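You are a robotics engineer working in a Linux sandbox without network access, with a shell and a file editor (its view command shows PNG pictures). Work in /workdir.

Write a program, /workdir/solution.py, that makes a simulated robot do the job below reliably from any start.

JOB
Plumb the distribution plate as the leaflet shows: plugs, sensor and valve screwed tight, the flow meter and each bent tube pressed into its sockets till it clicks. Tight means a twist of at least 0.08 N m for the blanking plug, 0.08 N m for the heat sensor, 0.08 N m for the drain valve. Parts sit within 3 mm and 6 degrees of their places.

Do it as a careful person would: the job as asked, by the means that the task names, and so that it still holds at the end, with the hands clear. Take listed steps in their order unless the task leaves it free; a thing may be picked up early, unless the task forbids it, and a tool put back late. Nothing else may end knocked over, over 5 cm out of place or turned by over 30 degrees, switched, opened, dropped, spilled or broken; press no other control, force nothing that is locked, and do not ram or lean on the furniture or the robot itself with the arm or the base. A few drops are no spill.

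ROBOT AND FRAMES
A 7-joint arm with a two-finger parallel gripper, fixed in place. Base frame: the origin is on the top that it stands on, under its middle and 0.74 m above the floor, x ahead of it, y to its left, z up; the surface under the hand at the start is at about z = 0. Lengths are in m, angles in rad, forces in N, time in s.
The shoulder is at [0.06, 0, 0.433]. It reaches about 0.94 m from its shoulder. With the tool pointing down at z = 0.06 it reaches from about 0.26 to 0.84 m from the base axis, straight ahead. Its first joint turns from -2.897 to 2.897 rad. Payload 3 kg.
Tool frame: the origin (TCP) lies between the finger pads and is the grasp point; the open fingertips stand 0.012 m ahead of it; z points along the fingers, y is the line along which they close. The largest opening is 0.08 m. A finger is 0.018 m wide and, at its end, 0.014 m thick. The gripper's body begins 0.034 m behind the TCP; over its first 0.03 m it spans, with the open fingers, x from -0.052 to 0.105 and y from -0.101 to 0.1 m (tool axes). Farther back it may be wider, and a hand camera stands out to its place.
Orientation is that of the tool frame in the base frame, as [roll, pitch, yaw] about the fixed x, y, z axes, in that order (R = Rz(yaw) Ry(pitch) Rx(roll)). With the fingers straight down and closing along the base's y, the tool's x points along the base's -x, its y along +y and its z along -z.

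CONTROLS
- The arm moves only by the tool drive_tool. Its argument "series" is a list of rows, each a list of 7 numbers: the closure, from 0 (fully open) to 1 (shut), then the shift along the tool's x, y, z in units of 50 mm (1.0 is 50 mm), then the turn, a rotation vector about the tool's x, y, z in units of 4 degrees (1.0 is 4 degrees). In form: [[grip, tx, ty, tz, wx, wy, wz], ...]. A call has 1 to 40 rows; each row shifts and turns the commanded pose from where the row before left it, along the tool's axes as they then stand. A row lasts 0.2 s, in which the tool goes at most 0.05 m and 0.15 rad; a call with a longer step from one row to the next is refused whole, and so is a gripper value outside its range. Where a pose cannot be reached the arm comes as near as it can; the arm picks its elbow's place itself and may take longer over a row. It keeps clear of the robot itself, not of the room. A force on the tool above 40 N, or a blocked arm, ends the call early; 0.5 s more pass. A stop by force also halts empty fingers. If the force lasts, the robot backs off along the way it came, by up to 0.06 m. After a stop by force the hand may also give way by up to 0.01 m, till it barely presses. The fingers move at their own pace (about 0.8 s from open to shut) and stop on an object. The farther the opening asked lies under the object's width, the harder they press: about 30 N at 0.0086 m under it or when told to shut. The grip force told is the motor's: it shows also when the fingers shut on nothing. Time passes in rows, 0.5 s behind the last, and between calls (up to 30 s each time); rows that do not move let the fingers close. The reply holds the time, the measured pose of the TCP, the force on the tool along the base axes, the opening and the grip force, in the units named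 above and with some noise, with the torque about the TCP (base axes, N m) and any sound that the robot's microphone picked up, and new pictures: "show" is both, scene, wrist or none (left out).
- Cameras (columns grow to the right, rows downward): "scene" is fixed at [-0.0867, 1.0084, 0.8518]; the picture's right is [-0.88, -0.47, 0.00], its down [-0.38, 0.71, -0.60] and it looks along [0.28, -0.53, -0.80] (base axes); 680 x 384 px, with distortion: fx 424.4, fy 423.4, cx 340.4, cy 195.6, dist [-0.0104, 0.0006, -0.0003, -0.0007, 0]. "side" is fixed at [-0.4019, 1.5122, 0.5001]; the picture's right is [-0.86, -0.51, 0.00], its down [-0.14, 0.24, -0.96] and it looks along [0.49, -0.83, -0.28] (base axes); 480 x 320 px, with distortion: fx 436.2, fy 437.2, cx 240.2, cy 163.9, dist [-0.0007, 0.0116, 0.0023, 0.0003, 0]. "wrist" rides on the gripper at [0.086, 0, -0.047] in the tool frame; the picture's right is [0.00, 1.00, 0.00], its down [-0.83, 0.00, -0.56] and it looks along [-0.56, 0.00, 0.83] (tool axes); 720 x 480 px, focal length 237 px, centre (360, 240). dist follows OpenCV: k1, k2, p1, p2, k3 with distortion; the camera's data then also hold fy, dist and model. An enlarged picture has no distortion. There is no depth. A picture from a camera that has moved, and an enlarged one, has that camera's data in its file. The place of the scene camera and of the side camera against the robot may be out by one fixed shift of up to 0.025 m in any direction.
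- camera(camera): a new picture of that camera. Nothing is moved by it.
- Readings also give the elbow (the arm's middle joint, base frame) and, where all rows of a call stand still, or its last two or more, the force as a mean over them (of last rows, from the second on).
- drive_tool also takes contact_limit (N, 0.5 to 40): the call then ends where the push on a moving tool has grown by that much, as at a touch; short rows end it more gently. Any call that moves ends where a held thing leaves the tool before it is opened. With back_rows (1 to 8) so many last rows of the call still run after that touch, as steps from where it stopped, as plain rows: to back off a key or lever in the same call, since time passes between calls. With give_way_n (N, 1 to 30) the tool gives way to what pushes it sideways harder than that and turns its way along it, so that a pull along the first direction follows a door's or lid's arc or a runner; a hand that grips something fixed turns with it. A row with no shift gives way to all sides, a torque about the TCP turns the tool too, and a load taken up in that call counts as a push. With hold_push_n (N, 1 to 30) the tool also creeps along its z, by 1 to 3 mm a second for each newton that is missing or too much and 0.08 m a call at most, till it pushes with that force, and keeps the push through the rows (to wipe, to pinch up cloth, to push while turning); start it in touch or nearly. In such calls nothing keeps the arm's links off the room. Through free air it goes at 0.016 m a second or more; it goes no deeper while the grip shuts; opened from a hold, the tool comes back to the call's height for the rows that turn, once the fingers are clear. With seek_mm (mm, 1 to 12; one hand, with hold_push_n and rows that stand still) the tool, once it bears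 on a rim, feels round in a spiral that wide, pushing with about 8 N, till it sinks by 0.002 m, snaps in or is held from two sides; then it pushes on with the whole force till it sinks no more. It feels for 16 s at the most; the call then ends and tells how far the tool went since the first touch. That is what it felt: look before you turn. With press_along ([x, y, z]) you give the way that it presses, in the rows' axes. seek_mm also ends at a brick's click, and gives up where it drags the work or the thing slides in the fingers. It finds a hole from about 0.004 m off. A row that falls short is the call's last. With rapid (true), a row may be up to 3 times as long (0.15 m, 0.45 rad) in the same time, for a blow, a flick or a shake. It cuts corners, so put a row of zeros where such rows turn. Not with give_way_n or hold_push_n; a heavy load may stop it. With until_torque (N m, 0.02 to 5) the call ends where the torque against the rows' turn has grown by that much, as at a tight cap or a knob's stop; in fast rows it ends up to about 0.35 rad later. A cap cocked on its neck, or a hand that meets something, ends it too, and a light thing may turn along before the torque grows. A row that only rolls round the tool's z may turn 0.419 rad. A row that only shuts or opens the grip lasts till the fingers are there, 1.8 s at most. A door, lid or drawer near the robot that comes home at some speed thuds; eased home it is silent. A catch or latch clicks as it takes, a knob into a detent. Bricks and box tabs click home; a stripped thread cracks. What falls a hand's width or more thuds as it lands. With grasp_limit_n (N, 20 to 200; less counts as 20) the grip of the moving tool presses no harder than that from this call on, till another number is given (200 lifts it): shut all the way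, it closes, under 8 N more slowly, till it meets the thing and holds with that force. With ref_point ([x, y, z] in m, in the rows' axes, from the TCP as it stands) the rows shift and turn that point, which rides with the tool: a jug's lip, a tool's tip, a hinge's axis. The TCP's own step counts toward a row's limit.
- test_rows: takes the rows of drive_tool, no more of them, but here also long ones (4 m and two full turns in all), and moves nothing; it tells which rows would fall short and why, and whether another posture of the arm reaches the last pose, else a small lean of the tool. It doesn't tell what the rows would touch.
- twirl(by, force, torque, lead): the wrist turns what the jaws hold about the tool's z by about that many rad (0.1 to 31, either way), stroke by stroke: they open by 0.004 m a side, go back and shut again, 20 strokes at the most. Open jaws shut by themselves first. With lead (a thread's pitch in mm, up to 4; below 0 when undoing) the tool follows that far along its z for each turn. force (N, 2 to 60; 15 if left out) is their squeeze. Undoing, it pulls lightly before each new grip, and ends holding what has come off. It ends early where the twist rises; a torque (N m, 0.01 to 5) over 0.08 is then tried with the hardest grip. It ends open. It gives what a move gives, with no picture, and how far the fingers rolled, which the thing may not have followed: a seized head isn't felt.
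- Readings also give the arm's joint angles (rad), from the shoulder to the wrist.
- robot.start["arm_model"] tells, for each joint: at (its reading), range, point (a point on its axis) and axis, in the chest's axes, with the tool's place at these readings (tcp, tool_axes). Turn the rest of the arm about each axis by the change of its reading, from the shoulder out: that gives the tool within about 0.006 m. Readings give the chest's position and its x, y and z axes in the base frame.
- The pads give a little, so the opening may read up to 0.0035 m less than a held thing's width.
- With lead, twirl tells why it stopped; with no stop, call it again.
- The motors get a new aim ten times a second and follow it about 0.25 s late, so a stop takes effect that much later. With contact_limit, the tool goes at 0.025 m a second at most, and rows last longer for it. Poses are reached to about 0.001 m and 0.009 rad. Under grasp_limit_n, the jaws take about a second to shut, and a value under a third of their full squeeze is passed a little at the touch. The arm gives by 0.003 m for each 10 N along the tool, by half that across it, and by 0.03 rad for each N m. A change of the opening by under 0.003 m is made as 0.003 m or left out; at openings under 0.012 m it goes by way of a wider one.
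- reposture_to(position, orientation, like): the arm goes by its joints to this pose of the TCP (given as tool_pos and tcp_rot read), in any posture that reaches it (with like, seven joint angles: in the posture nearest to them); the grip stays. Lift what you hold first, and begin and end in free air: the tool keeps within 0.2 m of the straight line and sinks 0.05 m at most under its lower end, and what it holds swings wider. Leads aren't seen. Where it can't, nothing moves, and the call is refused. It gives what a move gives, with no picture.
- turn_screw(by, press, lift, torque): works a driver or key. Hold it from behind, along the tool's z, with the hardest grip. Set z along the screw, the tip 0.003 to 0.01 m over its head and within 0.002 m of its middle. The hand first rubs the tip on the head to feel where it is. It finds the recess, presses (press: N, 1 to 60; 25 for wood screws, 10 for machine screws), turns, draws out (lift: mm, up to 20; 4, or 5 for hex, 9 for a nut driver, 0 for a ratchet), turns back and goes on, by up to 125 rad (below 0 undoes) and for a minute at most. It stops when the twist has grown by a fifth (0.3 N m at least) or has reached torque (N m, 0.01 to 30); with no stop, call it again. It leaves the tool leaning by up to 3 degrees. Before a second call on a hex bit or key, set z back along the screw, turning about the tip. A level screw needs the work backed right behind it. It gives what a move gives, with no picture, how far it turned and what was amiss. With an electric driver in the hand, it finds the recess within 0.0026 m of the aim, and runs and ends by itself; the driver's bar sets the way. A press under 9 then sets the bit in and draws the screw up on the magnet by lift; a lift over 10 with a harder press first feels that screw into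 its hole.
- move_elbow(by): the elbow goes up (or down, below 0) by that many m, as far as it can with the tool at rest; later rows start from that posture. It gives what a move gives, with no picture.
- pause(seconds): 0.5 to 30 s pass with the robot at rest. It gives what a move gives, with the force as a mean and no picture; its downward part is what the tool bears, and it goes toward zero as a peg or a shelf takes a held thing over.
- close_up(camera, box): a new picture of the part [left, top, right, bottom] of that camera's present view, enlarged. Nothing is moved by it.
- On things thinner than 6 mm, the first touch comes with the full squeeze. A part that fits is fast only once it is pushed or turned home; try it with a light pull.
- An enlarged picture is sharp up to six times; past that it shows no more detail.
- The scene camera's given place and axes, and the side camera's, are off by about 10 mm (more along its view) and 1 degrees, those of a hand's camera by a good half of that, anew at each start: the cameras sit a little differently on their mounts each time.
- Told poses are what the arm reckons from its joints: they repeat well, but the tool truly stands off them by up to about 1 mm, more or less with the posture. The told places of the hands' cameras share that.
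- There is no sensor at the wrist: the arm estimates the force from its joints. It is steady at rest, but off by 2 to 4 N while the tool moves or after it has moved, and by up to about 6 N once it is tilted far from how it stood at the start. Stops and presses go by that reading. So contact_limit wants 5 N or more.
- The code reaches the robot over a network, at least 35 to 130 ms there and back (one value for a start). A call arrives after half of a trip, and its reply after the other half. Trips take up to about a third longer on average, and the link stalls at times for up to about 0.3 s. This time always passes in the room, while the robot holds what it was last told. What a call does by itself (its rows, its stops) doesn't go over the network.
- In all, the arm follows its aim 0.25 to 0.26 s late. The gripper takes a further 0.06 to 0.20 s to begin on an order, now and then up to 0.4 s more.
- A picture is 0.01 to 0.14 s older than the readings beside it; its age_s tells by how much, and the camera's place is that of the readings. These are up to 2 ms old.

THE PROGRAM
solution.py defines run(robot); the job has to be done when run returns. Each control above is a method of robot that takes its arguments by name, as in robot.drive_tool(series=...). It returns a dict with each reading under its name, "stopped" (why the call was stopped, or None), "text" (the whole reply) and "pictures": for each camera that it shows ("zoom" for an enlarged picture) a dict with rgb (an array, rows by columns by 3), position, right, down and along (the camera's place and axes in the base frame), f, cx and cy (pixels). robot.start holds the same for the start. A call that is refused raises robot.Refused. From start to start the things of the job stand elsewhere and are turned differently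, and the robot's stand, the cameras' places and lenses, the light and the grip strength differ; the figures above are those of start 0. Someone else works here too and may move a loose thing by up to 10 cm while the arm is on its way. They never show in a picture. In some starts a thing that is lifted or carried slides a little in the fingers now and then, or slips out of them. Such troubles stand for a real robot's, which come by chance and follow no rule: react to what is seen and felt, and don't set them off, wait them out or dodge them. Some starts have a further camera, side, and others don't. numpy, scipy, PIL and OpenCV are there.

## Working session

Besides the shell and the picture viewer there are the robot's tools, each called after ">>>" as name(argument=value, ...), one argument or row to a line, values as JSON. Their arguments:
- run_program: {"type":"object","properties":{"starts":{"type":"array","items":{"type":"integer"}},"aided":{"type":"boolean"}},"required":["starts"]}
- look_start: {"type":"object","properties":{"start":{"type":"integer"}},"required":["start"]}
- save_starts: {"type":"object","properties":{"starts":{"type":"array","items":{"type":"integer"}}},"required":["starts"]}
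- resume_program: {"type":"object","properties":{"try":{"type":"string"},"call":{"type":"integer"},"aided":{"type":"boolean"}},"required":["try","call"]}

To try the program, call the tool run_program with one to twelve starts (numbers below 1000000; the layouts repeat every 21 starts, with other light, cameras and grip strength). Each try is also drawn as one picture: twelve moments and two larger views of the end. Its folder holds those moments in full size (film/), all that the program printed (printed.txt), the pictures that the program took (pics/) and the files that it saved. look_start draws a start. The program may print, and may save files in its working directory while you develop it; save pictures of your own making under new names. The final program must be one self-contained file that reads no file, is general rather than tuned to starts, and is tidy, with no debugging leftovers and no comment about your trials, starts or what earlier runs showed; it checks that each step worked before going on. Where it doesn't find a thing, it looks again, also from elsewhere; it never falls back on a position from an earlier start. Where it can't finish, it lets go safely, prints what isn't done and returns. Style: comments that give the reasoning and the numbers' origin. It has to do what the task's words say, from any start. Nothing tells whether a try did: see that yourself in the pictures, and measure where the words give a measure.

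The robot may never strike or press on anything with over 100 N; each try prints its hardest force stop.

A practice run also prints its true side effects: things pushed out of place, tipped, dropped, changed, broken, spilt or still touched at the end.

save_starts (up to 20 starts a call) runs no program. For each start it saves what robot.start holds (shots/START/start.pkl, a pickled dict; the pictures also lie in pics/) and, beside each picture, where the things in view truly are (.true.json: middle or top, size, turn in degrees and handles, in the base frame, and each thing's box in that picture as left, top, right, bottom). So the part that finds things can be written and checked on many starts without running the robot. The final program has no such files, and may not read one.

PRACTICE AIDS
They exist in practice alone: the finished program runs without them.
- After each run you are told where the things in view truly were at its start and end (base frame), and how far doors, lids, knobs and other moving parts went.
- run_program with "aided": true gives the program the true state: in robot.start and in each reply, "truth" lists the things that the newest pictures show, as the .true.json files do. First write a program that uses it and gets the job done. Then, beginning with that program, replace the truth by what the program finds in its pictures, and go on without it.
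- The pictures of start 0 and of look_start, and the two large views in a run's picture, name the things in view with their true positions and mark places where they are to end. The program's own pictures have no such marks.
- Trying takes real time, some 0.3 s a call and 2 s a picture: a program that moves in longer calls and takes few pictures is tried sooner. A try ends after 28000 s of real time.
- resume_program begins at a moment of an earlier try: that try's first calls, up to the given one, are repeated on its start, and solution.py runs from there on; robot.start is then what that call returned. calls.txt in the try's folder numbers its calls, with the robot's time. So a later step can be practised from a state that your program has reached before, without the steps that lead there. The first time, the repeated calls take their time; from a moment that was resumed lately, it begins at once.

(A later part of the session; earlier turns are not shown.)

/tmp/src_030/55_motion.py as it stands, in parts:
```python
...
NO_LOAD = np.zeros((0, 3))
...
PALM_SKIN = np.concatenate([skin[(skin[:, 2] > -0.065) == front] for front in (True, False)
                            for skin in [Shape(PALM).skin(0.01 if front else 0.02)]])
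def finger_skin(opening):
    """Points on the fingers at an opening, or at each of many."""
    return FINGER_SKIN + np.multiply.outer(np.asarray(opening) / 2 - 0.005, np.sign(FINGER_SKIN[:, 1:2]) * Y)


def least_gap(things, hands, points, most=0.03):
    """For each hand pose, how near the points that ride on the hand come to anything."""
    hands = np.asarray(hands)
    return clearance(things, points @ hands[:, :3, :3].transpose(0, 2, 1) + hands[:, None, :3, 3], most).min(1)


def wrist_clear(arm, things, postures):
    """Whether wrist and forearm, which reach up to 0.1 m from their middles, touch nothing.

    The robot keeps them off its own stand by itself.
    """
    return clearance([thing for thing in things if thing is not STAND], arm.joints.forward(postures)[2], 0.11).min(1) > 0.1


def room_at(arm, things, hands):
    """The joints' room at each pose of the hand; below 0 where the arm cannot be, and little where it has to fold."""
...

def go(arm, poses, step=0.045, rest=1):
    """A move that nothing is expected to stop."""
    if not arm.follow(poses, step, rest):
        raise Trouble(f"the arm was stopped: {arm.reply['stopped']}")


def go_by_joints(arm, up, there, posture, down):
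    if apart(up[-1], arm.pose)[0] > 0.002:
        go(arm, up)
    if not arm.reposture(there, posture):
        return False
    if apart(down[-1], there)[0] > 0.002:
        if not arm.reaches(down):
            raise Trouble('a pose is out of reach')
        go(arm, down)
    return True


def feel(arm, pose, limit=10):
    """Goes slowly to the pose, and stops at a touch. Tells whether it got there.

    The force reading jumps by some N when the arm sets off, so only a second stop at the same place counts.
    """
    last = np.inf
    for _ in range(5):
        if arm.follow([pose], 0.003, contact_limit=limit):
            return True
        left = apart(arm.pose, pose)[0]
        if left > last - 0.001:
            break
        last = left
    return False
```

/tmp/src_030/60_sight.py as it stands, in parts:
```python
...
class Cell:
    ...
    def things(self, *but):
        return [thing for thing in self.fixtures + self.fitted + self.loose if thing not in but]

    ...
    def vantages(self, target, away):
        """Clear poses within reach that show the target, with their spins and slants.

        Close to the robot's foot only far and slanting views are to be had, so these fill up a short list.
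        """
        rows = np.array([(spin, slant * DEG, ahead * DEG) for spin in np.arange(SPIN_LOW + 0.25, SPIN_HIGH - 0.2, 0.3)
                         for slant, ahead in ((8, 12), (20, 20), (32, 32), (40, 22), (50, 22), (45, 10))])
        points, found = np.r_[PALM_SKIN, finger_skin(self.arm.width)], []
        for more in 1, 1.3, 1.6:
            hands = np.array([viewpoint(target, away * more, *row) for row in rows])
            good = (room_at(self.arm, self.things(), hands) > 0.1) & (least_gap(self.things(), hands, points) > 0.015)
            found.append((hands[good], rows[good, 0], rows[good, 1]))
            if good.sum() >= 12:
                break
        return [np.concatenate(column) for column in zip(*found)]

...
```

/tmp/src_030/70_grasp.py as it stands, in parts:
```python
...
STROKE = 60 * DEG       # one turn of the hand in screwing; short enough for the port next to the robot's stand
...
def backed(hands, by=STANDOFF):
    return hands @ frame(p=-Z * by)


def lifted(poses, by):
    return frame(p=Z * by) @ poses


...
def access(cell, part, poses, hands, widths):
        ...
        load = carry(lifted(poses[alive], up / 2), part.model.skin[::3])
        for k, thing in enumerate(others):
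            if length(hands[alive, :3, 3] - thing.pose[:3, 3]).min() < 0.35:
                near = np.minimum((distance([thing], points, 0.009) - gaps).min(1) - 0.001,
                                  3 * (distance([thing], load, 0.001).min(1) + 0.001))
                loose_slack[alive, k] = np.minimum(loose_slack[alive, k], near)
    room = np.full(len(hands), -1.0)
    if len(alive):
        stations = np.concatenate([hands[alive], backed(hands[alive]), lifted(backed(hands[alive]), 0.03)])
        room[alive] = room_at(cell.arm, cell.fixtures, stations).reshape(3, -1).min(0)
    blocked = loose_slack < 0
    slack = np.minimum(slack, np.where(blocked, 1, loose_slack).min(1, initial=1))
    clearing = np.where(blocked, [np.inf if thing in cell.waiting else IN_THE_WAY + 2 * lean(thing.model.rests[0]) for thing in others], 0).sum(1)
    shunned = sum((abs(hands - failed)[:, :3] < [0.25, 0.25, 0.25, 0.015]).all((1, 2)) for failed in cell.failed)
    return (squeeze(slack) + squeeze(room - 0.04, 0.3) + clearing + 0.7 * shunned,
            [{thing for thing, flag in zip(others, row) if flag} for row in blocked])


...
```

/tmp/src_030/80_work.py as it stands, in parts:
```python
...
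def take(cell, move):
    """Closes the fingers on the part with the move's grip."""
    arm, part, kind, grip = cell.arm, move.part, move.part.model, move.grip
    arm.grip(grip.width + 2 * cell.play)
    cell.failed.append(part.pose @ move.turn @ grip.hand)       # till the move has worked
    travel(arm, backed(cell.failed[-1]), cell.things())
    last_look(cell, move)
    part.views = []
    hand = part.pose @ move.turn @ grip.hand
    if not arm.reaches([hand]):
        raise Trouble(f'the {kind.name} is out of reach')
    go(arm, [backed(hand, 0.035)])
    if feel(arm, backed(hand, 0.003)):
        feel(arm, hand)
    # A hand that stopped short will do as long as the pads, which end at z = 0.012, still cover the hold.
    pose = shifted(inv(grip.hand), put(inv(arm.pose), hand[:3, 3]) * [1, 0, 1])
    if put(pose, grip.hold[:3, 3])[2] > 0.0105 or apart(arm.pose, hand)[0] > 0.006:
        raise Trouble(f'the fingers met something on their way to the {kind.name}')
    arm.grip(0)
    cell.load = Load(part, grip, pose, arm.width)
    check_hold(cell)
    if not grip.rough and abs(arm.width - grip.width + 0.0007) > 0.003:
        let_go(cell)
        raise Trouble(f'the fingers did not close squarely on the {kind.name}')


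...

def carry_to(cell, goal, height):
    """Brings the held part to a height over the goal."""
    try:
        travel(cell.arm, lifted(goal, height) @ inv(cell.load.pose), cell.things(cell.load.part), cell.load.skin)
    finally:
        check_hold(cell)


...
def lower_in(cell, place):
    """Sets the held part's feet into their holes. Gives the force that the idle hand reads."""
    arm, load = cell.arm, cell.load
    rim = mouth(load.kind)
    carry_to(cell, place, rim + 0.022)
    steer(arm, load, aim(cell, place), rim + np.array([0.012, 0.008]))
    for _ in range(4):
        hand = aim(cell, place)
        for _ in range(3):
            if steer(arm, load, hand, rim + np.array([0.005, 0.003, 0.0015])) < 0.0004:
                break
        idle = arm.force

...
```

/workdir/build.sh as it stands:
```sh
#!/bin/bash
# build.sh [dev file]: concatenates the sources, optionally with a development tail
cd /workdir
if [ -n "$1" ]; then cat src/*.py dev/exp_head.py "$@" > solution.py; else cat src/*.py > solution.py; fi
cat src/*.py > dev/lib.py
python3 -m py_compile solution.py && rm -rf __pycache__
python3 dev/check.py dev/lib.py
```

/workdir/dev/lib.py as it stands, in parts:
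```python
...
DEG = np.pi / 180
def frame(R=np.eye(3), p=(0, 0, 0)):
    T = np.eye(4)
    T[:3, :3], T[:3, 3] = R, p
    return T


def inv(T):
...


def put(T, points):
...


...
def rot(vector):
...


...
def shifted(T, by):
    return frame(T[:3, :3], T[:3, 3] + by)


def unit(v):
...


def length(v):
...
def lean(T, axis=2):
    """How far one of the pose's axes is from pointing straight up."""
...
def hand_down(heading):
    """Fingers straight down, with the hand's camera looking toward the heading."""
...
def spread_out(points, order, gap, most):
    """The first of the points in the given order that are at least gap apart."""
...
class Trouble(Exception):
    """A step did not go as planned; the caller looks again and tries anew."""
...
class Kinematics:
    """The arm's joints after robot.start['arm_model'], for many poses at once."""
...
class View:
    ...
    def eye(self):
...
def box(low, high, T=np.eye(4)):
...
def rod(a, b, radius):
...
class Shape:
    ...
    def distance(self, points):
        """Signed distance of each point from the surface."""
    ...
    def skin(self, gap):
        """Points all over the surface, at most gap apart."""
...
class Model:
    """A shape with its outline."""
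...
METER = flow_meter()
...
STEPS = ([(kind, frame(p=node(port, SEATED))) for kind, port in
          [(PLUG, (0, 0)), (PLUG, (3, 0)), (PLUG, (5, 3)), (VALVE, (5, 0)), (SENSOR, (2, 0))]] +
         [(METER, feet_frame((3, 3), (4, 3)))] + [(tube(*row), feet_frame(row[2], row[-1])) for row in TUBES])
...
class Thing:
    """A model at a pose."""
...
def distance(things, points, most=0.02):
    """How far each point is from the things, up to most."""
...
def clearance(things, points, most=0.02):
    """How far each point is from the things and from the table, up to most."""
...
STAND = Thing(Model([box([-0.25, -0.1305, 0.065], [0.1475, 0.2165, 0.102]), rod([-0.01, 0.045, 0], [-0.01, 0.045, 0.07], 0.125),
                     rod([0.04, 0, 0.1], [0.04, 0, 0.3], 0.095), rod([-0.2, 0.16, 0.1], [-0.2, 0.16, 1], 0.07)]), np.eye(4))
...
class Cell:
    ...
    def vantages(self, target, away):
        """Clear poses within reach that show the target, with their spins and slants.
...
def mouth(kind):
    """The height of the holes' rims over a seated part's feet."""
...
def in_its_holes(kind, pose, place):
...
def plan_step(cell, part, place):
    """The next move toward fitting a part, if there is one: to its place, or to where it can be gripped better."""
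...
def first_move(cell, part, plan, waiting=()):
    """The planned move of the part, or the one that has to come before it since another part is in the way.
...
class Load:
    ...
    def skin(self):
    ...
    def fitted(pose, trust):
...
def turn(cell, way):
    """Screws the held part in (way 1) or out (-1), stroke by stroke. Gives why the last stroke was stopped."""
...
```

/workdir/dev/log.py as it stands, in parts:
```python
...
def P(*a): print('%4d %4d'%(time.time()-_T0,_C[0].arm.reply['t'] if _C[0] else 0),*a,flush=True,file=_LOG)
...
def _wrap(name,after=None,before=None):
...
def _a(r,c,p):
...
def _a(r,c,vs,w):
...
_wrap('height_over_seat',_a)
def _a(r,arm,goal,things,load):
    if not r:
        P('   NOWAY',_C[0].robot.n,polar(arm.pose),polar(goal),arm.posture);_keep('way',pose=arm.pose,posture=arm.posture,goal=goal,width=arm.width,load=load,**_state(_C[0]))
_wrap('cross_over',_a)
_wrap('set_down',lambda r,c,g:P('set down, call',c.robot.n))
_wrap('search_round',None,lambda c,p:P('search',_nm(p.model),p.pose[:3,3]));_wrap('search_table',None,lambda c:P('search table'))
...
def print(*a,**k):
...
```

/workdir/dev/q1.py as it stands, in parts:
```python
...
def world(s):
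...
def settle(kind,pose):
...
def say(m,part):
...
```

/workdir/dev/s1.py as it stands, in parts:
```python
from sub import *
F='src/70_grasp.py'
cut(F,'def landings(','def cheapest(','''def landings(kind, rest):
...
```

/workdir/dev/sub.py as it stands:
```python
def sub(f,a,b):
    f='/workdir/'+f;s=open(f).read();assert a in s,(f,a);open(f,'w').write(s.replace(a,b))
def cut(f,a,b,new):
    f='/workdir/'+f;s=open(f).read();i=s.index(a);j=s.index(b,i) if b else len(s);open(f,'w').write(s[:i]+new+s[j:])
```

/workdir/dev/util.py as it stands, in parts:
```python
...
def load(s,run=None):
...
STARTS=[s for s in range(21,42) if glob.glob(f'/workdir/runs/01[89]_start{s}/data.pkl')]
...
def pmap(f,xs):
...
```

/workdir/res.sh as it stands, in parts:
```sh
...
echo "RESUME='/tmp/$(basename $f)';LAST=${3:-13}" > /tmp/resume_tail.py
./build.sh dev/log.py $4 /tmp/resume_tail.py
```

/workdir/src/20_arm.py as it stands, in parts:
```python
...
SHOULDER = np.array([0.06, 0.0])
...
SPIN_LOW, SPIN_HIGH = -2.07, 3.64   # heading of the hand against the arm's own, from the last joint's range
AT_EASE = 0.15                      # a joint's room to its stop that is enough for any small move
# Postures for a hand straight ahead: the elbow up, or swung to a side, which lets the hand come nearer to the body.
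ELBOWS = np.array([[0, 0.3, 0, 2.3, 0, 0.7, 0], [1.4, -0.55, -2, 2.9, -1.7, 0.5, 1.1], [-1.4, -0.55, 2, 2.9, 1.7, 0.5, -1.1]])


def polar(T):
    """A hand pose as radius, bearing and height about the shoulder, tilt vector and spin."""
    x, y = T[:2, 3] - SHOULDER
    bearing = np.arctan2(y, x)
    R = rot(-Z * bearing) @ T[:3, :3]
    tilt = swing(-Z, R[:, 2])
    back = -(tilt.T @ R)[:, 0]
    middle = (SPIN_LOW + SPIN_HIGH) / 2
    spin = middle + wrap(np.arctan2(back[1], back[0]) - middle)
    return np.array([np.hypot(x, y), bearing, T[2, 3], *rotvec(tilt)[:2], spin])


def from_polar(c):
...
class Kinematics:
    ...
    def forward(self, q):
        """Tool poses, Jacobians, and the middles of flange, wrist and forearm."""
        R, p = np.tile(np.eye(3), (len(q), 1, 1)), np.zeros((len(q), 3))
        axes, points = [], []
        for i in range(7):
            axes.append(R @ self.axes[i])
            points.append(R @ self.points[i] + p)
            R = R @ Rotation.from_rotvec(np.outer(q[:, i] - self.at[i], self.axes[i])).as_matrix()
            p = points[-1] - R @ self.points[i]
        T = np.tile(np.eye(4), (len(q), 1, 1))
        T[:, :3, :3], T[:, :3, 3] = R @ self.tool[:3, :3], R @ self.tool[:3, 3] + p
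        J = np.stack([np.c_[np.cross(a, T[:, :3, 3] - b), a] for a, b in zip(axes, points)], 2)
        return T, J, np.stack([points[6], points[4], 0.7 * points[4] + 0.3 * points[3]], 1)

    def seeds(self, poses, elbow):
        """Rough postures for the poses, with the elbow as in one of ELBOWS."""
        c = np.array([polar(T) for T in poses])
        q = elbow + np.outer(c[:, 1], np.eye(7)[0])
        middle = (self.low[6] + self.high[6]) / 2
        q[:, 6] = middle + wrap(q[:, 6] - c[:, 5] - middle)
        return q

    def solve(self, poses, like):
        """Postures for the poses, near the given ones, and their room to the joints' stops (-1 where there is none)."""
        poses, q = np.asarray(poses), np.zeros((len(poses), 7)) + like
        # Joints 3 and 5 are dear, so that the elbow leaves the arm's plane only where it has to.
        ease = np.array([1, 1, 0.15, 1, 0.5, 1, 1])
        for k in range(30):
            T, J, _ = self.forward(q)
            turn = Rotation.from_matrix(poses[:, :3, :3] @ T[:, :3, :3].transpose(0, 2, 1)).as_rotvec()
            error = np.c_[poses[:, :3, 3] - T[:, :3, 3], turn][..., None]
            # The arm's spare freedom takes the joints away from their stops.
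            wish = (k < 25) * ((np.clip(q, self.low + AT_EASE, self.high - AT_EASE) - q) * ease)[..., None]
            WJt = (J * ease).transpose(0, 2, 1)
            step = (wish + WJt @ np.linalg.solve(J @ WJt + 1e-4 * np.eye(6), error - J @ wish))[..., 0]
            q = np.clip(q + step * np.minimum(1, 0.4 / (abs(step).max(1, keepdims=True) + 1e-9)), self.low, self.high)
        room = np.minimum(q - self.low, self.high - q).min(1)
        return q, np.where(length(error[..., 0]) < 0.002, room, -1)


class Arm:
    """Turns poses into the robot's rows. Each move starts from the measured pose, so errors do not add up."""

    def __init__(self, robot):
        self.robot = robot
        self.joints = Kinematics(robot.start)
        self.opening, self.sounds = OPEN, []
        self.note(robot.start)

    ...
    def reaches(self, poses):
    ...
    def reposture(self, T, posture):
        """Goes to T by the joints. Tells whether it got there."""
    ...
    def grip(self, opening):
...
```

```bash
cd /workdir; cat > dev/k3.py <<'EOF'
from util import *
from collections import Counter
d=pickle.load(open('/workdir/runs/031_start0/kin.pkl','rb'));O=[r for r in d['out'] if 'q' in r];K=Kinematics(d['start'])
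def links(q):
    R,p=np.eye(3),np.zeros(3);A=[];P=[]
    for i in range(7):
        A.append(R@K.axes[i]);P.append(R@K.points[i]+p);R=R@rot((q[i]-K.at[i])*K.axes[i]);p=P[-1]-R@K.points[i]
    W=P[4];return np.array([W,W+.07*A[5],W-.07*A[5],P[6]-.05*A[6],P[6]-.16*A[6],W-.2*A[4],W-.15*A[4]+.08*A[5],W-.15*A[4]-.08*A[5]])
slab=Thing(Model([box([-0.25, -0.1305, 0.065], [0.1475, 0.2165, 0.102])]),np.eye(4))
col=Thing(Model([rod([.06,0,.1],[.06,0,.5],.001)]),np.eye(4))
for r in O:
    L=links(r['q']);r['slab']=distance([slab],L,.3);r['col']=distance([col],L,.4);r['z']=L[:,2]
good=[r for r in O if r['ok'][1]]
for k in 'slab','col','z':
    print(k,'ok   ',np.sort([r[k] for r in good],0)[[0,2,8]]*1e3,sep='\n')
    print('hit',[r[k]*1e3 for r in O if not r['ok'][1] and not r.get('why')])
print('refused col');print(np.array([r['col'] for r in O if r.get('why')])*1e3)
print(np.array([np.r_[r['col']*1e3,r['room']] for r in good if r['e']==1 and r['col'][6]<.2]))
print(Counter(t.split('(')[1].split(';')[0][7:] if 'short' in t else 'ok' for r in good for t in r['tests']))
EOF
cd dev; python3 k3.py
```

```text
slab
ok   
[[106.31  94.91  76.35 111.55 171.49 189.3  183.76 122.13]
 [139.4  122.81 114.58 135.81 194.13 226.52 190.56 167.17]
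 [157.36 153.15 141.01 148.45 219.96 258.11 235.93 214.05]]
hit [array([ 79.46, 146.4 ,  16.17, 119.82, 138.48, 133.56, 157.36,  93.41])]
col
ok   
[[153.11 142.36 106.34 196.58 174.1  191.06 157.23 112.63]
 [157.18 147.28 131.73 207.05 175.95 203.71 164.81 119.52]
 [177.07 160.87 147.51 218.83 204.79 212.54 178.67 140.83]]
hit [array([178.95, 247.69, 110.9 , 181.5 , 165.71, 251.95, 287.84, 174.32])]
z
ok   
[[170.4  124.08 138.57 133.34 198.68 260.04 182.54 215.96]
 [179.45 161.63 162.31 168.4  230.99 282.34 238.68 223.48]
 [201.15 212.28 188.93 173.29 247.41 310.13 278.76 268.96]]
hit [array([124.95, 134.79, 115.11, 175.81, 226.54, 233.89, 217.91, 195.41])]
refused col
[[217.05 179.29 262.55 190.64 140.47 220.87 196.79 247.45]
 [210.77 140.77 280.76 227.54 227.54 236.31 153.6  301.76]
 [229.86 167.79 295.48 276.65 276.65 220.19 136.42 293.59]
 [229.   161.65 297.47 258.43 266.68 243.38 156.44 314.51]
 [227.75 165.14 293.63 214.97 238.1  302.79 224.25 347.1 ]
 [188.66 120.18 257.96 194.49 194.49 246.1  166.58 295.55]
 [214.38 145.41 283.67 241.66 242.12 249.98 160.94 312.21]
 [212.99 150.36 279.13 259.14 259.14 207.51 121.46 279.17]
 [217.12 162.87 278.2  271.   278.77 209.74 119.52 272.02]
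 [236.78 174.65 302.36 283.33 283.33 225.69 142.58 299.88]
 [233.27 190.72 285.65 260.75 314.68 232.52 162.69 298.04]
 [255.59 186.5  325.02 276.23 285.23 254.47 172.28 329.32]
 [200.6  132.99 269.34 234.34 236.07 215.54 127.89 286.4 ]
 [216.77 172.87 271.03 258.33 296.53 205.62 128.9  269.38]
 [238.48 170.36 307.04 251.29 240.56 251.44 177.56 315.74]
 [191.39 122.67 260.79 198.03 198.03 246.03 166.07 296.92]
 [222.47 178.91 272.25 254.15 303.18 260.94 177.65 311.38]
 [230.98 166.51 297.95 273.   273.   248.41 154.79 306.16]
 [210.33 140.43 280.23 220.72 234.23 264.08 175.8  315.77]
 [240.2  170.96 309.77 261.35 269.14 258.23 171.95 326.57]
 [200.71 143.96 260.92 247.12 264.1  215.96 128.22 263.68]
 [259.66 192.26 328.15 292.92 292.92 257.24 173.66 333.12]
 [265.26 209.3  326.67 320.88 320.88 240.8  165.34 314.96]
 [216.34 146.75 286.04 224.12 232.92 239.46 160.3  303.17]]
[[270.99 203.53 338.69 288.81 265.53 258.61 187.3  330.32   0.22]
 [240.6  175.94 306.73 272.44 286.12 275.91 183.38 336.3    0.23]
 [221.99 151.99 291.98 238.15 238.15 271.19 184.07 323.97   0.22]
 [279.39 225.16 339.43 337.13 337.13 249.34 176.65 323.88   0.22]
 [230.58 160.68 300.5  244.7  245.35 268.37 183.85 325.73   0.18]
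 [296.66 240.88 357.41 298.36 260.   257.29 176.36 332.15   0.27]
 [257.83 194.02 323.56 241.27 296.38 280.4  190.16 346.11   0.24]
 [245.4  175.53 315.33 264.56 265.21 283.8  195.14 341.53   0.29]
 [201.8  167.42 241.61 272.89 286.11 267.56 187.2  298.87   0.33]
 [286.71 237.19 343.4  349.71 351.03 245.   171.47 315.94   0.24]
 [282.37 238.73 334.97 299.   360.46 246.25 181.09 309.63   0.25]
 [230.86 160.87 300.86 248.16 247.74 275.9  188.28 330.51   0.25]
 [236.3  178.56 296.8  247.11 297.5  278.77 187.57 334.8    0.25]
 [285.74 226.47 347.34 346.2  307.97 271.48 187.34 335.8    0.01]
 [274.49 206.42 343.34 304.75 304.75 277.63 192.62 350.89   0.25]
 [304.62 257.97 358.64 367.13 373.56 252.73 191.47 323.96   0.29]
 [270.32 210.1  333.78 311.12 324.96 276.66 191.5  347.72   0.24]
 [272.79 235.74 319.63 288.39 356.64 237.47 180.   295.64   0.2 ]
 [297.44 247.63 354.14 360.13 363.37 253.86 181.05 325.53   0.28]
 [213.26 143.91 282.82 229.79 211.89 269.87 186.66 316.68   0.25]
 [217.26 147.28 287.25 232.86 232.86 266.38 180.02 319.31   0.18]
 [274.16 219.59 334.5  334.89 332.55 240.44 157.23 312.12   0.22]
 [224.99 159.63 291.28 264.35 263.75 276.31 182.35 329.8    0.3 ]
 [237.9  168.08 307.79 258.66 258.66 265.98 179.47 328.96   0.18]
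 [245.02 175.62 314.63 262.73 272.62 282.55 192.31 341.64   0.27]
 [255.58 221.75 301.99 287.98 343.88 225.43 174.63 283.84   0.14]
 [265.09 197.35 333.59 278.6  303.45 289.33 199.11 354.7    0.29]]
Counter({'ok': 912, 'joint 4 at its end ': 5, "the arm would meet the robot's body": 3})
```

```bash
cd /workdir; cat > /tmp/ed.py <<'EOF'
from sub import *
f='src/20_arm.py'
cut(f,'AT_EASE = 0.15','def polar(T):','''AT_EASE = 0.15                      # a joint's room to its stop that is enough for any small move
# Postures for a hand straight ahead: with the elbow up, and with the elbow swung out, which lets the hand
# come nearer to the body. Swung the other way, the forearm's strut would meet the body.
ELBOW_UP, ELBOW_OUT = np.array([[0, 0.3, 0, 2.3, 0, 0.7, 0], [-1.4, -0.55, 2, 2.9, 1.7, 0.5, -1.1]])


''')
sub(f,'"""Tool poses, Jacobians, and the middles of flange, wrist and forearm."""','"""Tool poses, Jacobians, and the middles of balls that fill the arm from the elbow to the flange."""')
sub(f,"        return T, J, np.stack([points[6], points[4], 0.7 * points[4] + 0.3 * points[3]], 1)","""        elbow, wrist, flange = points[3], points[4], points[6]
        return T, J, np.stack([elbow, wrist - 0.2 * axes[4], wrist - 0.12 * axes[4] + 0.045 * axes[5], wrist,
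                               wrist + 0.065 * axes[5], flange - 0.05 * axes[6], flange - 0.14 * axes[6]], 1)""")
sub(f,"with the elbow as in one of ELBOWS.","made from one for a hand straight ahead.")
f='src/55_motion.py'
cut(f,'def wrist_clear(','def go(arm','''def links_room(arm, things, postures):
    """The room round forearm and wrist, whose balls are 0.06 m in radius. To go with the joints', 0.01 m counts as 0.05."""
    return 5 * (clearance(things, arm.joints.forward(postures)[2], 0.14).min(1) - 0.07)


def reach(arm, things, hands, like):
    """Postures for the hands, near the given ones, and their room, which is below 0 where the arm cannot be."""
    postures, room = arm.joints.solve(hands, like)
    return postures, np.minimum(room, links_room(arm, things, postures))


def postures_for(arm, things, stations):
    """Postures for the hands in stations[0] from which they get to their further stations, and the least room."""
    def attempt(elbow, hands):
        first, room = reach(arm, things, hands[0], arm.joints.seeds(hands[0], elbow))
        return first, np.min([room] + [reach(arm, things, later, first)[1] for later in hands[1:]], 0)

    stations = np.asarray(stations)
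    postures, room = attempt(ELBOW_UP, stations)
    tight = np.flatnonzero(room < 0.1)
    if len(tight):
        swung, more = attempt(ELBOW_OUT, stations[:, tight])
        better = more > room[tight]
        postures[tight[better]], room[tight[better]] = swung[better], np.minimum(more[better], 0.1)
    return postures, room


def extend(arm, things, points, ladder, height):
    """Adds rungs to a ladder of poses and postures till it reaches the height. Tells whether it does.

    It leads straight up as long as there is room, and else toward where the arm is at ease, 0.55 m out.
    """
    while ladder[-1][0][2, 3] < height - 0.001:
        T, posture = ladder[-1]
        aside = np.r_[unit(T[:2, 3] - SHOULDER), 0] * np.sign(0.55 - polar(ladder[0][0])[0])
        rungs = np.array([shifted(T, 0.02 * way) for way in (Z, Z + aside, aside)])
        postures, room = reach(arm, things, rungs, posture)
        gap, *gaps = least_gap(things, [T, *rungs, *(rungs + T) / 2], points)
        gaps = np.reshape(gaps, (2, 3)).min(0)
        good = (gaps > min(0.002, gap - 0.001)) & (room >= min(0, links_room(arm, things, posture[None])[0]))
        if not good.any() or len(ladder) > 35:
            return False
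        best = np.argmax(np.where(good, np.minimum(room, AT_EASE) + 15 * np.minimum(gaps, 0.01) - [0, 0.01, 0.08], -9))
        ladder.append((rungs[best], postures[best]))
    return True


def hop(arm, T, posture):
    """Goes by the joints, in moves so short that they keep to the straight way. Tells whether it got there."""
    postures = np.linspace(arm.posture, posture, int(abs(posture - arm.posture)[:6].max() / 1.2) + 2)[1:]
    return all(arm.reposture(*stop) for stop in zip([*arm.joints.forward(postures)[0][:-1], T], postures))


def climb(arm, rungs):
    """Follows the rungs of a ladder, in rows if the robot finds a posture for them. Tells whether it got to the end."""
    poses = [T for T, _ in rungs]
    if not arm.reaches(poses):
        return all(hop(arm, *rung) for rung in rungs)
    if poses:
        go(arm, poses)
    return True


def cross_over(arm, goal, posture, things, load):
    """Takes the hand up, over and down to the goal, by the lowest way that is clear. Tells whether there is one.

    A carried part stays low, so that it would not fall far; the empty hand stays above the tallest
    part, since parts may have been moved since they were seen.
    """
    def clear(start, end):
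        swept = np.linspace(start, end, int(abs(end - start).sum() / 0.06) + 2)
        return (least_gap(things, arm.joints.forward(swept)[0], points).min() >= 0.025 and
                links_room(arm, things, swept).min() >= 0)

    points = np.r_[PALM_SKIN, finger_skin(arm.width), load]
    lowest = max(-(points @ T[2, :3]).min() for T in (arm.pose, goal)) + (0.05 if len(load) else 0.12)
    up, down = [(arm.pose, arm.posture)], [(goal, posture)]
    for height in np.arange(max(lowest, min(arm.pose[2, 3], goal[2, 3])), 0.5, 0.02):
        if not all(extend(arm, things, points, ladder, height) for ladder in (up, down)):
            break
        if clear(up[-1][1], down[-1][1]):
            if not climb(arm, up[1:]):
                break
            if clear(arm.posture, down[-1][1]) and hop(arm, *down[-1]):
                return climb(arm, down[:-1][::-1])
            up = [(arm.pose, arm.posture)]
    return False


def travel(arm, goal, things, load=NO_LOAD, then=()):
    """Takes the hand, with the points of its load, to the goal, in a posture that suits the poses that come then.

    If need be it goes by way of a pose high in the arm's middle.
    """
    (posture,), _ = postures_for(arm, things, [[T] for T in (goal, *then)])
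    if cross_over(arm, goal, posture, things, load):
        return
    for pose in arm.pose, goal:
        middle = from_polar([0.45, polar(pose)[1], 0.38, 0, 0, (SPIN_LOW + SPIN_HIGH) / 2])
        (easy,), _ = postures_for(arm, things, [[middle]])
        if cross_over(arm, middle, easy, things, load) and cross_over(arm, goal, posture, things, load):
            return
    raise Trouble('there is no clear way to a pose')


''')
cut(f,'def go_by_joints','def feel(','')
f='src/60_sight.py'
sub(f,"""            good = (room_at(self.arm, self.things(), hands) > 0.1) & (least_gap(self.things(), hands, points) > 0.015)""",
"""            room = reach(self.arm, self.things(), hands, self.arm.joints.seeds(hands, ELBOW_UP))[1]
            good = (room > 0.1) & (least_gap(self.things(), hands, points) > 0.015)""")
f='src/70_grasp.py'
sub(f,"""        stations = np.concatenate([hands[alive], backed(hands[alive]), lifted(backed(hands[alive]), 0.03)])
        room[alive] = room_at(cell.arm, cell.fixtures, stations).reshape(3, -1).min(0)""","""        stations = [backed(hands[alive]), hands[alive], lifted(hands[alive], 0.035)]
        room[alive] = postures_for(cell.arm, cell.fixtures, stations)[1]""")
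sub(f,"0.7 * shunned,","0.7 * shunned ** 2,")
f='src/80_work.py'
sub(f,"""    cell.failed.append(part.pose @ move.turn @ grip.hand)       # till the move has worked
    travel(arm, backed(cell.failed[-1]), cell.things())""","""    hand = part.pose @ move.turn @ grip.hand
    cell.failed.append(hand)        # till the move has worked
    travel(arm, backed(hand), cell.things(), then=[hand, lifted(hand, 0.035)])""")
sub(f,"""    try:
        travel(cell.arm, lifted(goal, height) @ inv(cell.load.pose), cell.things(cell.load.part), cell.load.skin)""","""    load, hand = cell.load, goal @ inv(cell.load.pose)
    then = [hand, backed(hand)] + [hand @ frame(rot(Z * STROKE))] * bool(stroke)
    try:
        travel(cell.arm, lifted(hand, height), cell.things(load.part), load.skin, then)""")
sub(f,"def carry_to(cell, goal, height):","def carry_to(cell, goal, height, stroke=False):")
sub(f,"carry_to(cell, place, rim + 0.022)","carry_to(cell, place, rim + 0.022, load.kind.screwed)")
f='dev/log.py'
sub(f,"def _a(r,arm,goal,things,load):","def _a(r,arm,goal,posture,things,load):\n    if abs(posture[2])>1.2: P('   swung',polar(goal),r)")
sub(f,"_wrap('cross_over',_a)","_wrap('cross_over',_a)\n_wrap('hop',lambda r,a,T,q:r or P('   NOHOP',_C[0].robot.n,polar(T),q,a.posture))")
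EOF
cd dev; PYTHONPATH=. python3 /tmp/ed.py; cd ..; ./build.sh dev/log.py; grep -n "between(\|passable\|from_polar" src/*.py
```

```text
ARGS climb line 1229
ARGS climb line 2099
24 lines over 120 
src/20_arm.py:27:def from_polar(c):
src/55_motion.py:121:        middle = from_polar([0.45, polar(pose)[1], 0.38, 0, 0, (SPIN_LOW + SPIN_HIGH) / 2])
```

```bash
cd /workdir; sed -i 's/\bclimb(/step_along(/g' src/55_motion.py; grep -h "^def \|^class " src/*.py | sed 's/[(:].*//' | sort | uniq -d; cat >> build.sh <<'EOF'
grep -h "^def \|^class " src/*.py | sed 's/[(:].*//' | sort | uniq -d
EOF
./build.sh dev/log.py; cat > dev/k4.py <<'EOF'
# offline travel with an ideal arm: plans the whole job and checks that every pose can be travelled to
from q1 import *
import lib
lib.locate=lambda c,p:None
def nm(k): return k.name.split()[k.screwed or k is METER]
class Ideal:
    def __init__(s,a): s.joints,s.pose,s.posture,s.width=a.joints,a.pose,a.posture,.08;s.log=[];s.top=0;s.hops=0
    def reaches(s,p): return True
    def follow(s,ps,*a,**k):
        for T in ps:
            q,r=s.joints.solve([T],s.posture);s.pose,s.posture=T,q[0];s.top=max(s.top,T[2,3])
            if r[0]<0: s.log.append('ROW')
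        return True
    def reposture(s,T,q): s.pose,s.posture=T,q;s.top=max(s.top,T[2,3]);s.hops+=1;return True
def one(s):
    c=world(s);c.arm=a=Ideal(c.arm);o=[];t0=time.time();n=0;tt=0;nt=0;tops=[]
    co=lib.cross_over;cnt=[0]
    def f(*x): cnt[0]+=1;return co(*x)
    lib.cross_over=f
    def tr(tag,*x,**k):
        nonlocal tt,nt
        t=time.time();a.top=0;cnt[0]=0
        try: travel(a,*x,**k)
        except Trouble: a.log.append('NOWAY '+tag+str(polar(x[0])));a.pose=x[0];a.posture=postures_for(a,[],[[x[0]]])[0][0]
        tt+=time.time()-t;nt+=1
        if cnt[0]>1: a.log.append('mid '+tag)
        if abs(a.posture[2])>1.2: a.log.append('sw '+tag)
    for kind,place in STEPS:
        if not any(p.model is kind for p in c.loose): o.append('NO '+kind.name);continue
        t=time.time();part=min([p for p in c.loose if p.model is kind],key=lambda p:lean(p.pose));P=c.plate@place;l=[]
        for it in range(7):
            m=first_move(c,part,lambda *a:plan_step(*a,P))
            if not m: l.append('FAIL');break
            p=m.part;last=p is part and in_its_holes(kind,m.goal,P)
            h=p.pose@m.turn@m.grip.hand;a.width=m.grip.width+2*c.play
            hs=c.vantages(put(p.pose,p.model.middle),.2+p.model.size/2)[0]
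            if len(hs): tr('look',hs[np.random.randint(len(hs))],c.things())
            else: a.log.append('NOVIEW')
            tr('take',backed(h),c.things(),then=[h,lifted(h,.035)]);a.follow([h,lifted(h,.03)]);a.width=m.grip.width
            e=m.goal@m.grip.hand
            tr('put',lifted(e,mouth(kind)+.022 if last else .025),c.things(p),put(inv(m.grip.hand),p.model.skin[::3]),[e,backed(e)]+[e@frame(rot(Z*STROKE))]*bool(last and kind.screwed))
            tops.append(a.top);a.follow([e]+[e@frame(rot(Z*STROKE)),e]*bool(last and kind.screwed)+[backed(e)])
            l.append(('BOLD ' if c.caution<1 else '')+('' if p is part else nm(p.model)+':')+say(m,p)+(str(a.log) if a.log else ''));a.log=[];p.pose=m.goal if last else settle(p.model,m.goal);n+=1
            if last: break
        if len(l)>1 or l==['FAIL'] or m.cost>1 or '[' in l[0]: o.append(nm(kind)+' '+' > '.join(l)+(' %ds'%(time.time()-t) if time.time()-t>25 else ''))
        c.loose.remove(part);c.fitted.append(Thing(kind,P))
    lib.cross_over=co
    return '%d %ds n%d tr%.1fs top %.2f/%.2f | '%(s,time.time()-t0,n,tt/nt,np.median(tops),max(tops))+' | '.join(o)
for r in pmap(one,list(map(int,sys.argv[1:])) or STARTS): print(r.replace("'",""),flush=True)
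EOF
cd dev; timeout 570 python3 k4.py 21 23 25 28 31 32 33 37
```

```text
24 lines over 120 
21 53s n17 tr0.5s top 0.15/0.29 | plug gold:1.00 t0/0 > 0.31 t0/0 | valve 1.70 t22/22[sw take] > 0.19 t0/0 | meter red:1.26 t14/14 > 1.90 t4/4 lean90 > 1.70 t49/40 | orange 0.40 t0/0[sw take]
23 55s n17 tr0.5s top 0.17/0.50 | plug gold:1.00 t0/0 > 0.51 t0/0[sw take] | plug 1.44 t0/0 > 0.26 t0/0 | valve 1.47 t14/15[sw take] > 0.29 t0/0 | sensor 0.58 t0/0[NOWAY take[ 0.17 -0.25  0.08  0.    0.    2.87], mid take, sw take] | meter 1.79 t1/1 lean88 > 1.86 t50/39[sw put] | orange 0.40 t0/0[sw take]
25 113s n19 tr0.7s top 0.13/0.24 | valve orange:1.99 t55/9 lean64 > 1.53 t22/22[sw take] > 1.00 t0/0 > 1.00 t0/0 > 1.00 t0/0 > 1.00 t0/0 > 1.00 t0/0 67s | orange 1.15 t21/45
28 62s n14 tr0.6s top 0.18/0.29 | valve 1.92 t7/7[sw take] > 0.41 t0/0[sw put] | sensor 0.38 t0/0[sw take] | white 1.02 t14/14 | orange 0.40 t0/0[sw take]
31 50s n14 tr0.8s top 0.20/0.32 | plug 0.51 t0/0[sw take] | valve 0.94 t0/0[sw take] | sensor 0.53 t0/0[sw take] | meter 3.63 t20/64 lean5 > 0.09 t0/0 | orange 1.20 t51/26
32 38s n14 tr0.5s top 0.19/0.25 | plug 1.56 t0/0[sw take] > 0.26 t0/0 | plug 0.69 t0/0[sw take] | valve 0.61 t17/0[sw put] | sensor 0.37 t0/0[sw take] | orange 1.37 t35/30
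33 55s n14 tr0.5s top 0.17/0.30 | valve 1.26 t7/7 > 0.41 t0/0[sw put] | blue 1.09 t18/18 | white 0.57 t7/7[sw take] | orange 0.40 t0/0[sw take]
37 45s n15 tr0.5s top 0.17/0.30 | plug 0.51 t0/0[sw take] | plug 1.47 t14/15 > 0.26 t0/0 | valve 1.41 t14/15[sw take] > 0.26 t0/0
```

```bash
cd /workdir/dev; cat > k5.py <<'EOF'
from q1 import *
c=world(25);a=c.arm
for kind,place in STEPS[:5]:
    P=c.plate@place;print(kind.name,polar(P@frame(hand_down(0)))[:3])
P=c.plate@STEPS[3][1]
for spin in np.arange(-2,3.7,.5):
    p=polar(P@frame(hand_down(0)));o=[]
    for z in (.06,.11):
      for e in ELBOW_UP,ELBOW_OUT,ELBOW_OUT*[-1,1,-1,1,-1,1,-1]:
        T=[from_polar([p[0],p[1],z,0,0,spin])];q,r=a.joints.solve(T,a.joints.seeds(T,e));cl=clearance(c.fixtures,a.joints.forward(q)[2],.14)[0]
        o.append('%5.2f %3d/%d'%(r[0],cl.min()*1e3,cl.argmin()))
    print('%4.1f'%spin,*o,'gap',least_gap(c.fixtures,T,PALM_SKIN)*1e3)
EOF
python3 k5.py
```

```text
blanking plug [0.5  1.3  0.03]
blanking plug [0.36 1.18 0.03]
blanking plug [0.37 0.68 0.03]
drain valve [0.27 1.04 0.03]
heat sensor [0.4  1.23 0.03]
-2.0  0.10  94/3  0.26 -13/0  0.26 102/4  0.00  95/3  0.18   3/0  0.18 101/4 gap [30.]
-1.5  0.10  94/3  0.26 -13/0  0.12 108/4  0.00  96/3  0.18   3/0  0.06 105/4 gap [30.]
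-1.0  0.10  94/3  0.26 -13/0  0.12  85/4  0.00  96/3  0.18   3/0  0.05  91/4 gap [30.]
-0.5  0.10  94/3  0.26 -13/0  0.26 102/4  0.00  96/3  0.18   3/0  0.18 101/4 gap [30.]
 0.0  0.10  94/3  0.26 -13/0  0.26 102/4  0.00  96/3  0.18   3/0  0.18 101/4 gap [30.]
 0.5  0.10  94/3  0.26 -13/0  0.26 102/4  0.00  96/3  0.18   3/0  0.18 101/4 gap [30.]
 1.0  0.10  94/3  0.26 -13/0  0.26 102/4  0.00  96/3  0.18   3/0  0.18 101/4 gap [30.]
 1.5  0.10  94/3  0.26 -13/0  0.26 102/4  0.00  96/3  0.18   3/0  0.18 101/4 gap [30.]
 2.0  0.10  94/3  0.26 -13/0  0.26 102/4  0.00  96/3  0.18   3/0  0.18 101/4 gap [30.]
 2.5  0.10  94/3  0.13 -38/0  0.26 102/4  0.00  96/3  0.08 -63/0  0.18 101/4 gap [30.]
 3.0  0.10  94/3  0.11  57/0  0.26 102/4  0.00  96/3  0.01  70/0  0.18 101/4 gap [30.]
 3.5  0.10  94/3  0.26 -13/0  0.26 102/4  0.00  96/3  0.18   3/0  0.18 101/4 gap [30.]
```

```bash
cd /workdir/dev; cat > k5.py <<'EOF'
from q1 import *
d=pickle.load(open('/workdir/runs/031_start0/kin.pkl','rb'));O=[r for r in d['out'] if 'q' in r]
print('ref',sorted([(round(float(r['q'][3]),2),round(float(r['q'][4]),1)) for r in O if r.get('why')]))
print('ok',sorted([(round(float(r['q'][3]),2),round(float(r['q'][4]),1)) for r in O if r['ok'][1] and r['q'][4]<-.3 and r['q'][3]>2.78]))
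c=world(25);a=c.arm
P=c.plate@STEPS[3][1];p=polar(P@frame(hand_down(0)))
for r in (.2,.23,.27):
  for z in (.04,.08,.12,.16):
    o=[]
    for s in (0,.25,.5,.75,1):
        e=ELBOW_UP+(ELBOW_OUT-ELBOW_UP)*s
        T=[from_polar([r,p[1],z,0,0,.5])];q,rm=a.joints.solve(T,a.joints.seeds(T,e));cl=clearance(c.fixtures,a.joints.forward(q)[2],.14)[0]
        o.append('%5.2f %3d/%d q3 %.1f q5 %.1f|'%(rm[0],cl.min()*1e3,cl.argmin(),q[0,2],q[0,4]))
    print(r,z,*o)
EOF
python3 k5.py; grep -n "mast" -r /workdir/src
```

```text
ref [(2.53, -2.4), (2.85, -1.6), (2.86, -2.1), (2.86, -1.7), (2.86, -1.1), (2.88, -2.0), (2.88, -1.7), (2.89, -2.0), (2.89, -1.2), (2.92, -1.6), (2.93, -1.8), (2.93, -0.9), (2.94, -2.6), (2.94, -1.3), (2.95, -1.9), (2.96, -2.1), (2.96, -2.1), (2.96, -1.3), (2.97, -1.8), (2.99, -2.7), (3.01, -1.3), (3.02, -1.5), (3.02, -1.1), (3.02, -0.9)]
ok [(2.78, -2.3), (2.78, -1.7), (2.79, -2.1), (2.79, -2.1), (2.79, -1.6), (2.79, -1.5), (2.79, -1.4), (2.79, -0.8), (2.8, -1.0), (2.8, -0.4), (2.81, -1.7), (2.82, -2.1), (2.82, -1.9), (2.82, -1.1), (2.82, -1.1), (2.82, -0.8), (2.83, -1.0), (2.84, -0.6), (2.85, -2.1), (2.85, -2.0), (2.86, -1.9), (2.89, -1.7), (2.9, -0.7), (2.9, -0.7), (2.95, -0.9), (2.99, -1.0)]
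0.2 0.04 -1.00  28/3 q3 -0.0 q5 -0.0| -1.00  35/3 q3 0.4 q5 0.4| -1.00  40/3 q3 0.4 q5 0.5|  0.16 -59/0 q3 2.4 q5 2.3|  0.16 -58/0 q3 2.4 q5 2.3|
0.2 0.08 -1.00  63/3 q3 -0.0 q5 -0.0| -1.00  60/3 q3 0.6 q5 0.7| -1.00  61/3 q3 0.6 q5 0.7|  0.09 -27/0 q3 2.3 q5 2.1|  0.09 -27/0 q3 2.3 q5 2.1|
0.2 0.12 -1.00 118/3 q3 -0.0 q5 -0.0|  0.20 115/5 q3 0.0 q5 2.4| -1.00  97/3 q3 1.0 q5 1.1| -1.00  97/3 q3 1.0 q5 1.1|  0.02  33/0 q3 2.1 q5 1.9|
0.2 0.16 -1.00 140/0 q3 -0.0 q5 -0.0| -1.00 140/0 q3 0.6 q5 1.1| -1.00 140/0 q3 1.1 q5 1.3| -1.00 140/0 q3 1.4 q5 1.5| -1.00 140/0 q3 2.8 q5 -0.6|
0.23 0.04  0.04  58/3 q3 -0.0 q5 -0.0|  0.01  62/3 q3 0.3 q5 0.4| -1.00  74/3 q3 0.5 q5 0.6|  0.21 -48/0 q3 2.3 q5 2.2|  0.22 -37/0 q3 2.3 q5 2.2|
0.23 0.08 -1.00  68/3 q3 -0.0 q5 -0.0| -1.00  66/3 q3 0.4 q5 0.4|  0.03  77/3 q3 0.6 q5 0.7|  0.15 -13/0 q3 2.2 q5 2.0|  0.14 -32/0 q3 2.2 q5 2.0|
0.23 0.12 -1.00 108/3 q3 -0.0 q5 -0.0| -1.00 100/3 q3 0.6 q5 0.7| -1.00  97/3 q3 0.8 q5 1.1| -1.00 100/3 q3 0.7 q5 0.7|  0.08  20/0 q3 2.1 q5 1.8|
0.23 0.16 -1.00 140/0 q3 0.0 q5 -0.0| -1.00 140/0 q3 0.5 q5 0.8| -1.00 140/0 q3 1.1 q5 1.0| -1.00 136/3 q3 1.6 q5 1.2| -1.00 121/0 q3 1.7 q5 1.4|
0.27 0.04  0.15  97/3 q3 -0.0 q5 -0.0|  0.15 101/3 q3 0.2 q5 0.4|  0.10 102/5 q3 0.4 q5 0.7|  0.30 -22/0 q3 2.3 q5 2.1|  0.31 -10/0 q3 2.3 q5 2.1|
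0.27 0.08  0.06  97/3 q3 -0.0 q5 -0.0|  0.08 102/3 q3 0.3 q5 0.4|  0.14 123/3 q3 0.5 q5 0.9|  0.23 -19/0 q3 2.2 q5 1.9|  0.23 -10/0 q3 2.2 q5 1.9|
0.27 0.12 -1.00 103/3 q3 -0.0 q5 -0.0|  0.01 104/3 q3 0.2 q5 0.4|  0.04 115/3 q3 0.4 q5 0.7|  0.18  91/0 q3 2.2 q5 1.7|  0.17  14/0 q3 2.1 q5 1.7|
0.27 0.16 -1.00 140/0 q3 0.0 q5 -0.0| -1.00 140/0 q3 0.5 q5 -0.1| -1.00 133/4 q3 1.0 q5 -0.2|  0.05 140/0 q3 1.9 q5 1.2|  0.08  90/0 q3 1.8 q5 1.4|
/workdir/src/45_world.py:90:# The slab that the robot is bolted to, its pedestal, the robot's foot and its mast, in the base frame.
```

```bash
cd /workdir; cat > /tmp/ed.py <<'EOF'
from sub import *
f='src/20_arm.py'
cut(f,"        for k in range(30):","class Arm:",'''        left, busy = np.zeros(len(q)), np.arange(len(q))
        for k in range(30):
            now = q[busy]
            T, J, _ = self.forward(now)
            turn = Rotation.from_matrix(poses[busy, :3, :3] @ T[:, :3, :3].transpose(0, 2, 1)).as_rotvec()
            error = np.c_[poses[busy, :3, 3] - T[:, :3, 3], turn][..., None]
            # The arm's spare freedom takes the joints away from their stops.
            wish = (k < 24) * ((np.clip(now, self.low + AT_EASE, self.high - AT_EASE) - now) * ease)[..., None]
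            WJt = (J * ease).transpose(0, 2, 1)
            step = (wish + WJt @ np.linalg.solve(J @ WJt + 1e-4 * np.eye(6), error - J @ wish))[..., 0]
            most = abs(step).max(1, keepdims=True)
            q[busy] = np.clip(now + step * 0.4 / np.maximum(most, 0.4), self.low, self.high)
            left[busy] = length(error[..., 0])
            busy = busy[most[:, 0] > 0.0005]
            if not len(busy):
                break
        room = np.minimum(q - self.low, self.high - q)
        # With joint 5 below 0 the forearm's strut meets the upper arm up to 0.2 rad before the elbow's stop.
        room[:, 3] += 0.2 * np.minimum(np.sin(q[:, 4]), 0)
        return q, np.where(left < 0.002, room.min(1), -1)


''')
EOF
cd dev; PYTHONPATH=. python3 /tmp/ed.py; cd ..; ./build.sh dev/log.py; cd dev; cat > k6.py <<'EOF'
from q1 import *
c=world(25);a=c.arm;K=a.joints;rng=np.random.default_rng(0)
H=[]
while len(H)<500:
    t=rng.uniform(0,50)*DEG*(rng.random()<.5);an=rng.uniform(0,2*np.pi)
    T=from_polar([rng.uniform(.19,.33),rng.uniform(-1.4,1.4),rng.uniform(.01,.07),t*np.cos(an),t*np.sin(an),rng.uniform(SPIN_LOW,SPIN_HIGH)])
    if least_gap([STAND],[T,backed(T)],PALM_SKIN).min()>.004: H.append(T)
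H=np.array(H);S=[backed(H),H,lifted(H,.035)]
def att(e):
    q,r=reach(a,[STAND],S[0],K.seeds(S[0],e))
    return q,np.min([r]+[reach(a,[STAND],s,q)[1] for s in S[1:]],0)
# candidate seeds: solutions for typical poses
T=from_polar([.25,0,.1,0,0,0]);q0=rng.uniform(K.low,K.high,(1500,7));q0[:,3]=2.8
C=[]
for r_,z in (.24,.09),(.28,.1):
    T=from_polar([r_,0,z,0,0,0]);q,r=K.solve([T]*len(q0),q0);q=q[r>.03];C+=list(q[spread_out(q[:,:6],np.arange(len(q)),.45,60)])
C=[ELBOW_UP,ELBOW_OUT]+C;print(len(C))
R=np.array(list(pmap(att,C)),dtype=object) if 0 else np.array([att(e)[1] for e in C])
val=lambda r:np.clip(r,0,.1).mean()*5+(r>.04).mean()/2
best=R[0];print('up',(best>.04).mean(),'all',(R.max(0)>.04).mean(),val(R.max(0)))
for _ in range(5):
    i=np.argmax([val(np.maximum(best,r)) for r in R]);best=np.maximum(best,R[i]);print(C[i].round(1),'%.2f %.2f alone %.2f'%((best>.04).mean(),val(best),(R[i]>.04).mean()))
print('out',(np.maximum(R[0],R[1])>.04).mean())
for e,r in sorted(zip(C,R),key=lambda x:-val(np.maximum(R[0],x[1])))[:14]: print(e.round(1),'%.2f'%val(np.maximum(R[0],r)))
EOF
time python3 k6.py
```

```text
24 lines over 120 
50
up 0.602 all 0.998 0.997840643356096
[ 0.3  0.4 -0.   2.7  2.3  0.  -2. ] 0.98 0.98 alone 0.88
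[ 1.3  0.6 -0.7  2.8  2.   0.4 -1.4] 0.99 0.99 alone 0.88
[ 0.1  0.5  0.   2.6  2.7 -0.1 -2.6] 1.00 1.00 alone 0.83
[ 2.5 -0.6 -2.4  3.   1.  -0.5 -0.9] 1.00 1.00 alone 0.30
[ 0.7  0.4 -0.4  2.8  1.7  0.2 -1.3] 1.00 1.00 alone 0.87
out 0.926
[ 0.3  0.4 -0.   2.7  2.3  0.  -2. ] 0.98
[ 0.1  0.5  0.   2.6  2.7 -0.1 -2.6] 0.97
[ 0.1  0.4  0.2  2.7  1.9 -0.1 -1.6] 0.97
[ 0.9  0.5 -0.4  2.8  2.   0.2 -1.6] 0.97
[-0.   0.5  0.1  2.5  2.7 -0.2 -2.6] 0.97
[-0.1  0.5 -0.   2.6 -2.8 -0.1 -3.6] 0.96
[ 0.   0.5 -0.1  2.5 -2.8 -0.2 -3.6] 0.96
[ 0.7  0.4 -0.4  2.8  1.7  0.2 -1.3] 0.95
[ 1.3  0.6 -0.7  2.8  2.   0.4 -1.4] 0.95
[-2.  -0.6  2.5  2.8  2.   0.4 -1.4] 0.95
[ 1.2  0.6 -0.8  2.8  1.7  0.4 -1.3] 0.95
[ 0.   0.5 -0.3  2.6 -2.1 -0.1  1.8] 0.95
[-2.4 -0.4  2.7  2.8  1.7  0.2 -1.3] 0.94
[-2.1 -0.5  2.5  2.8  1.7  0.3 -1.3] 0.94
real	0m16.735s
user	0m13.081s
sys	0m0.212s
```

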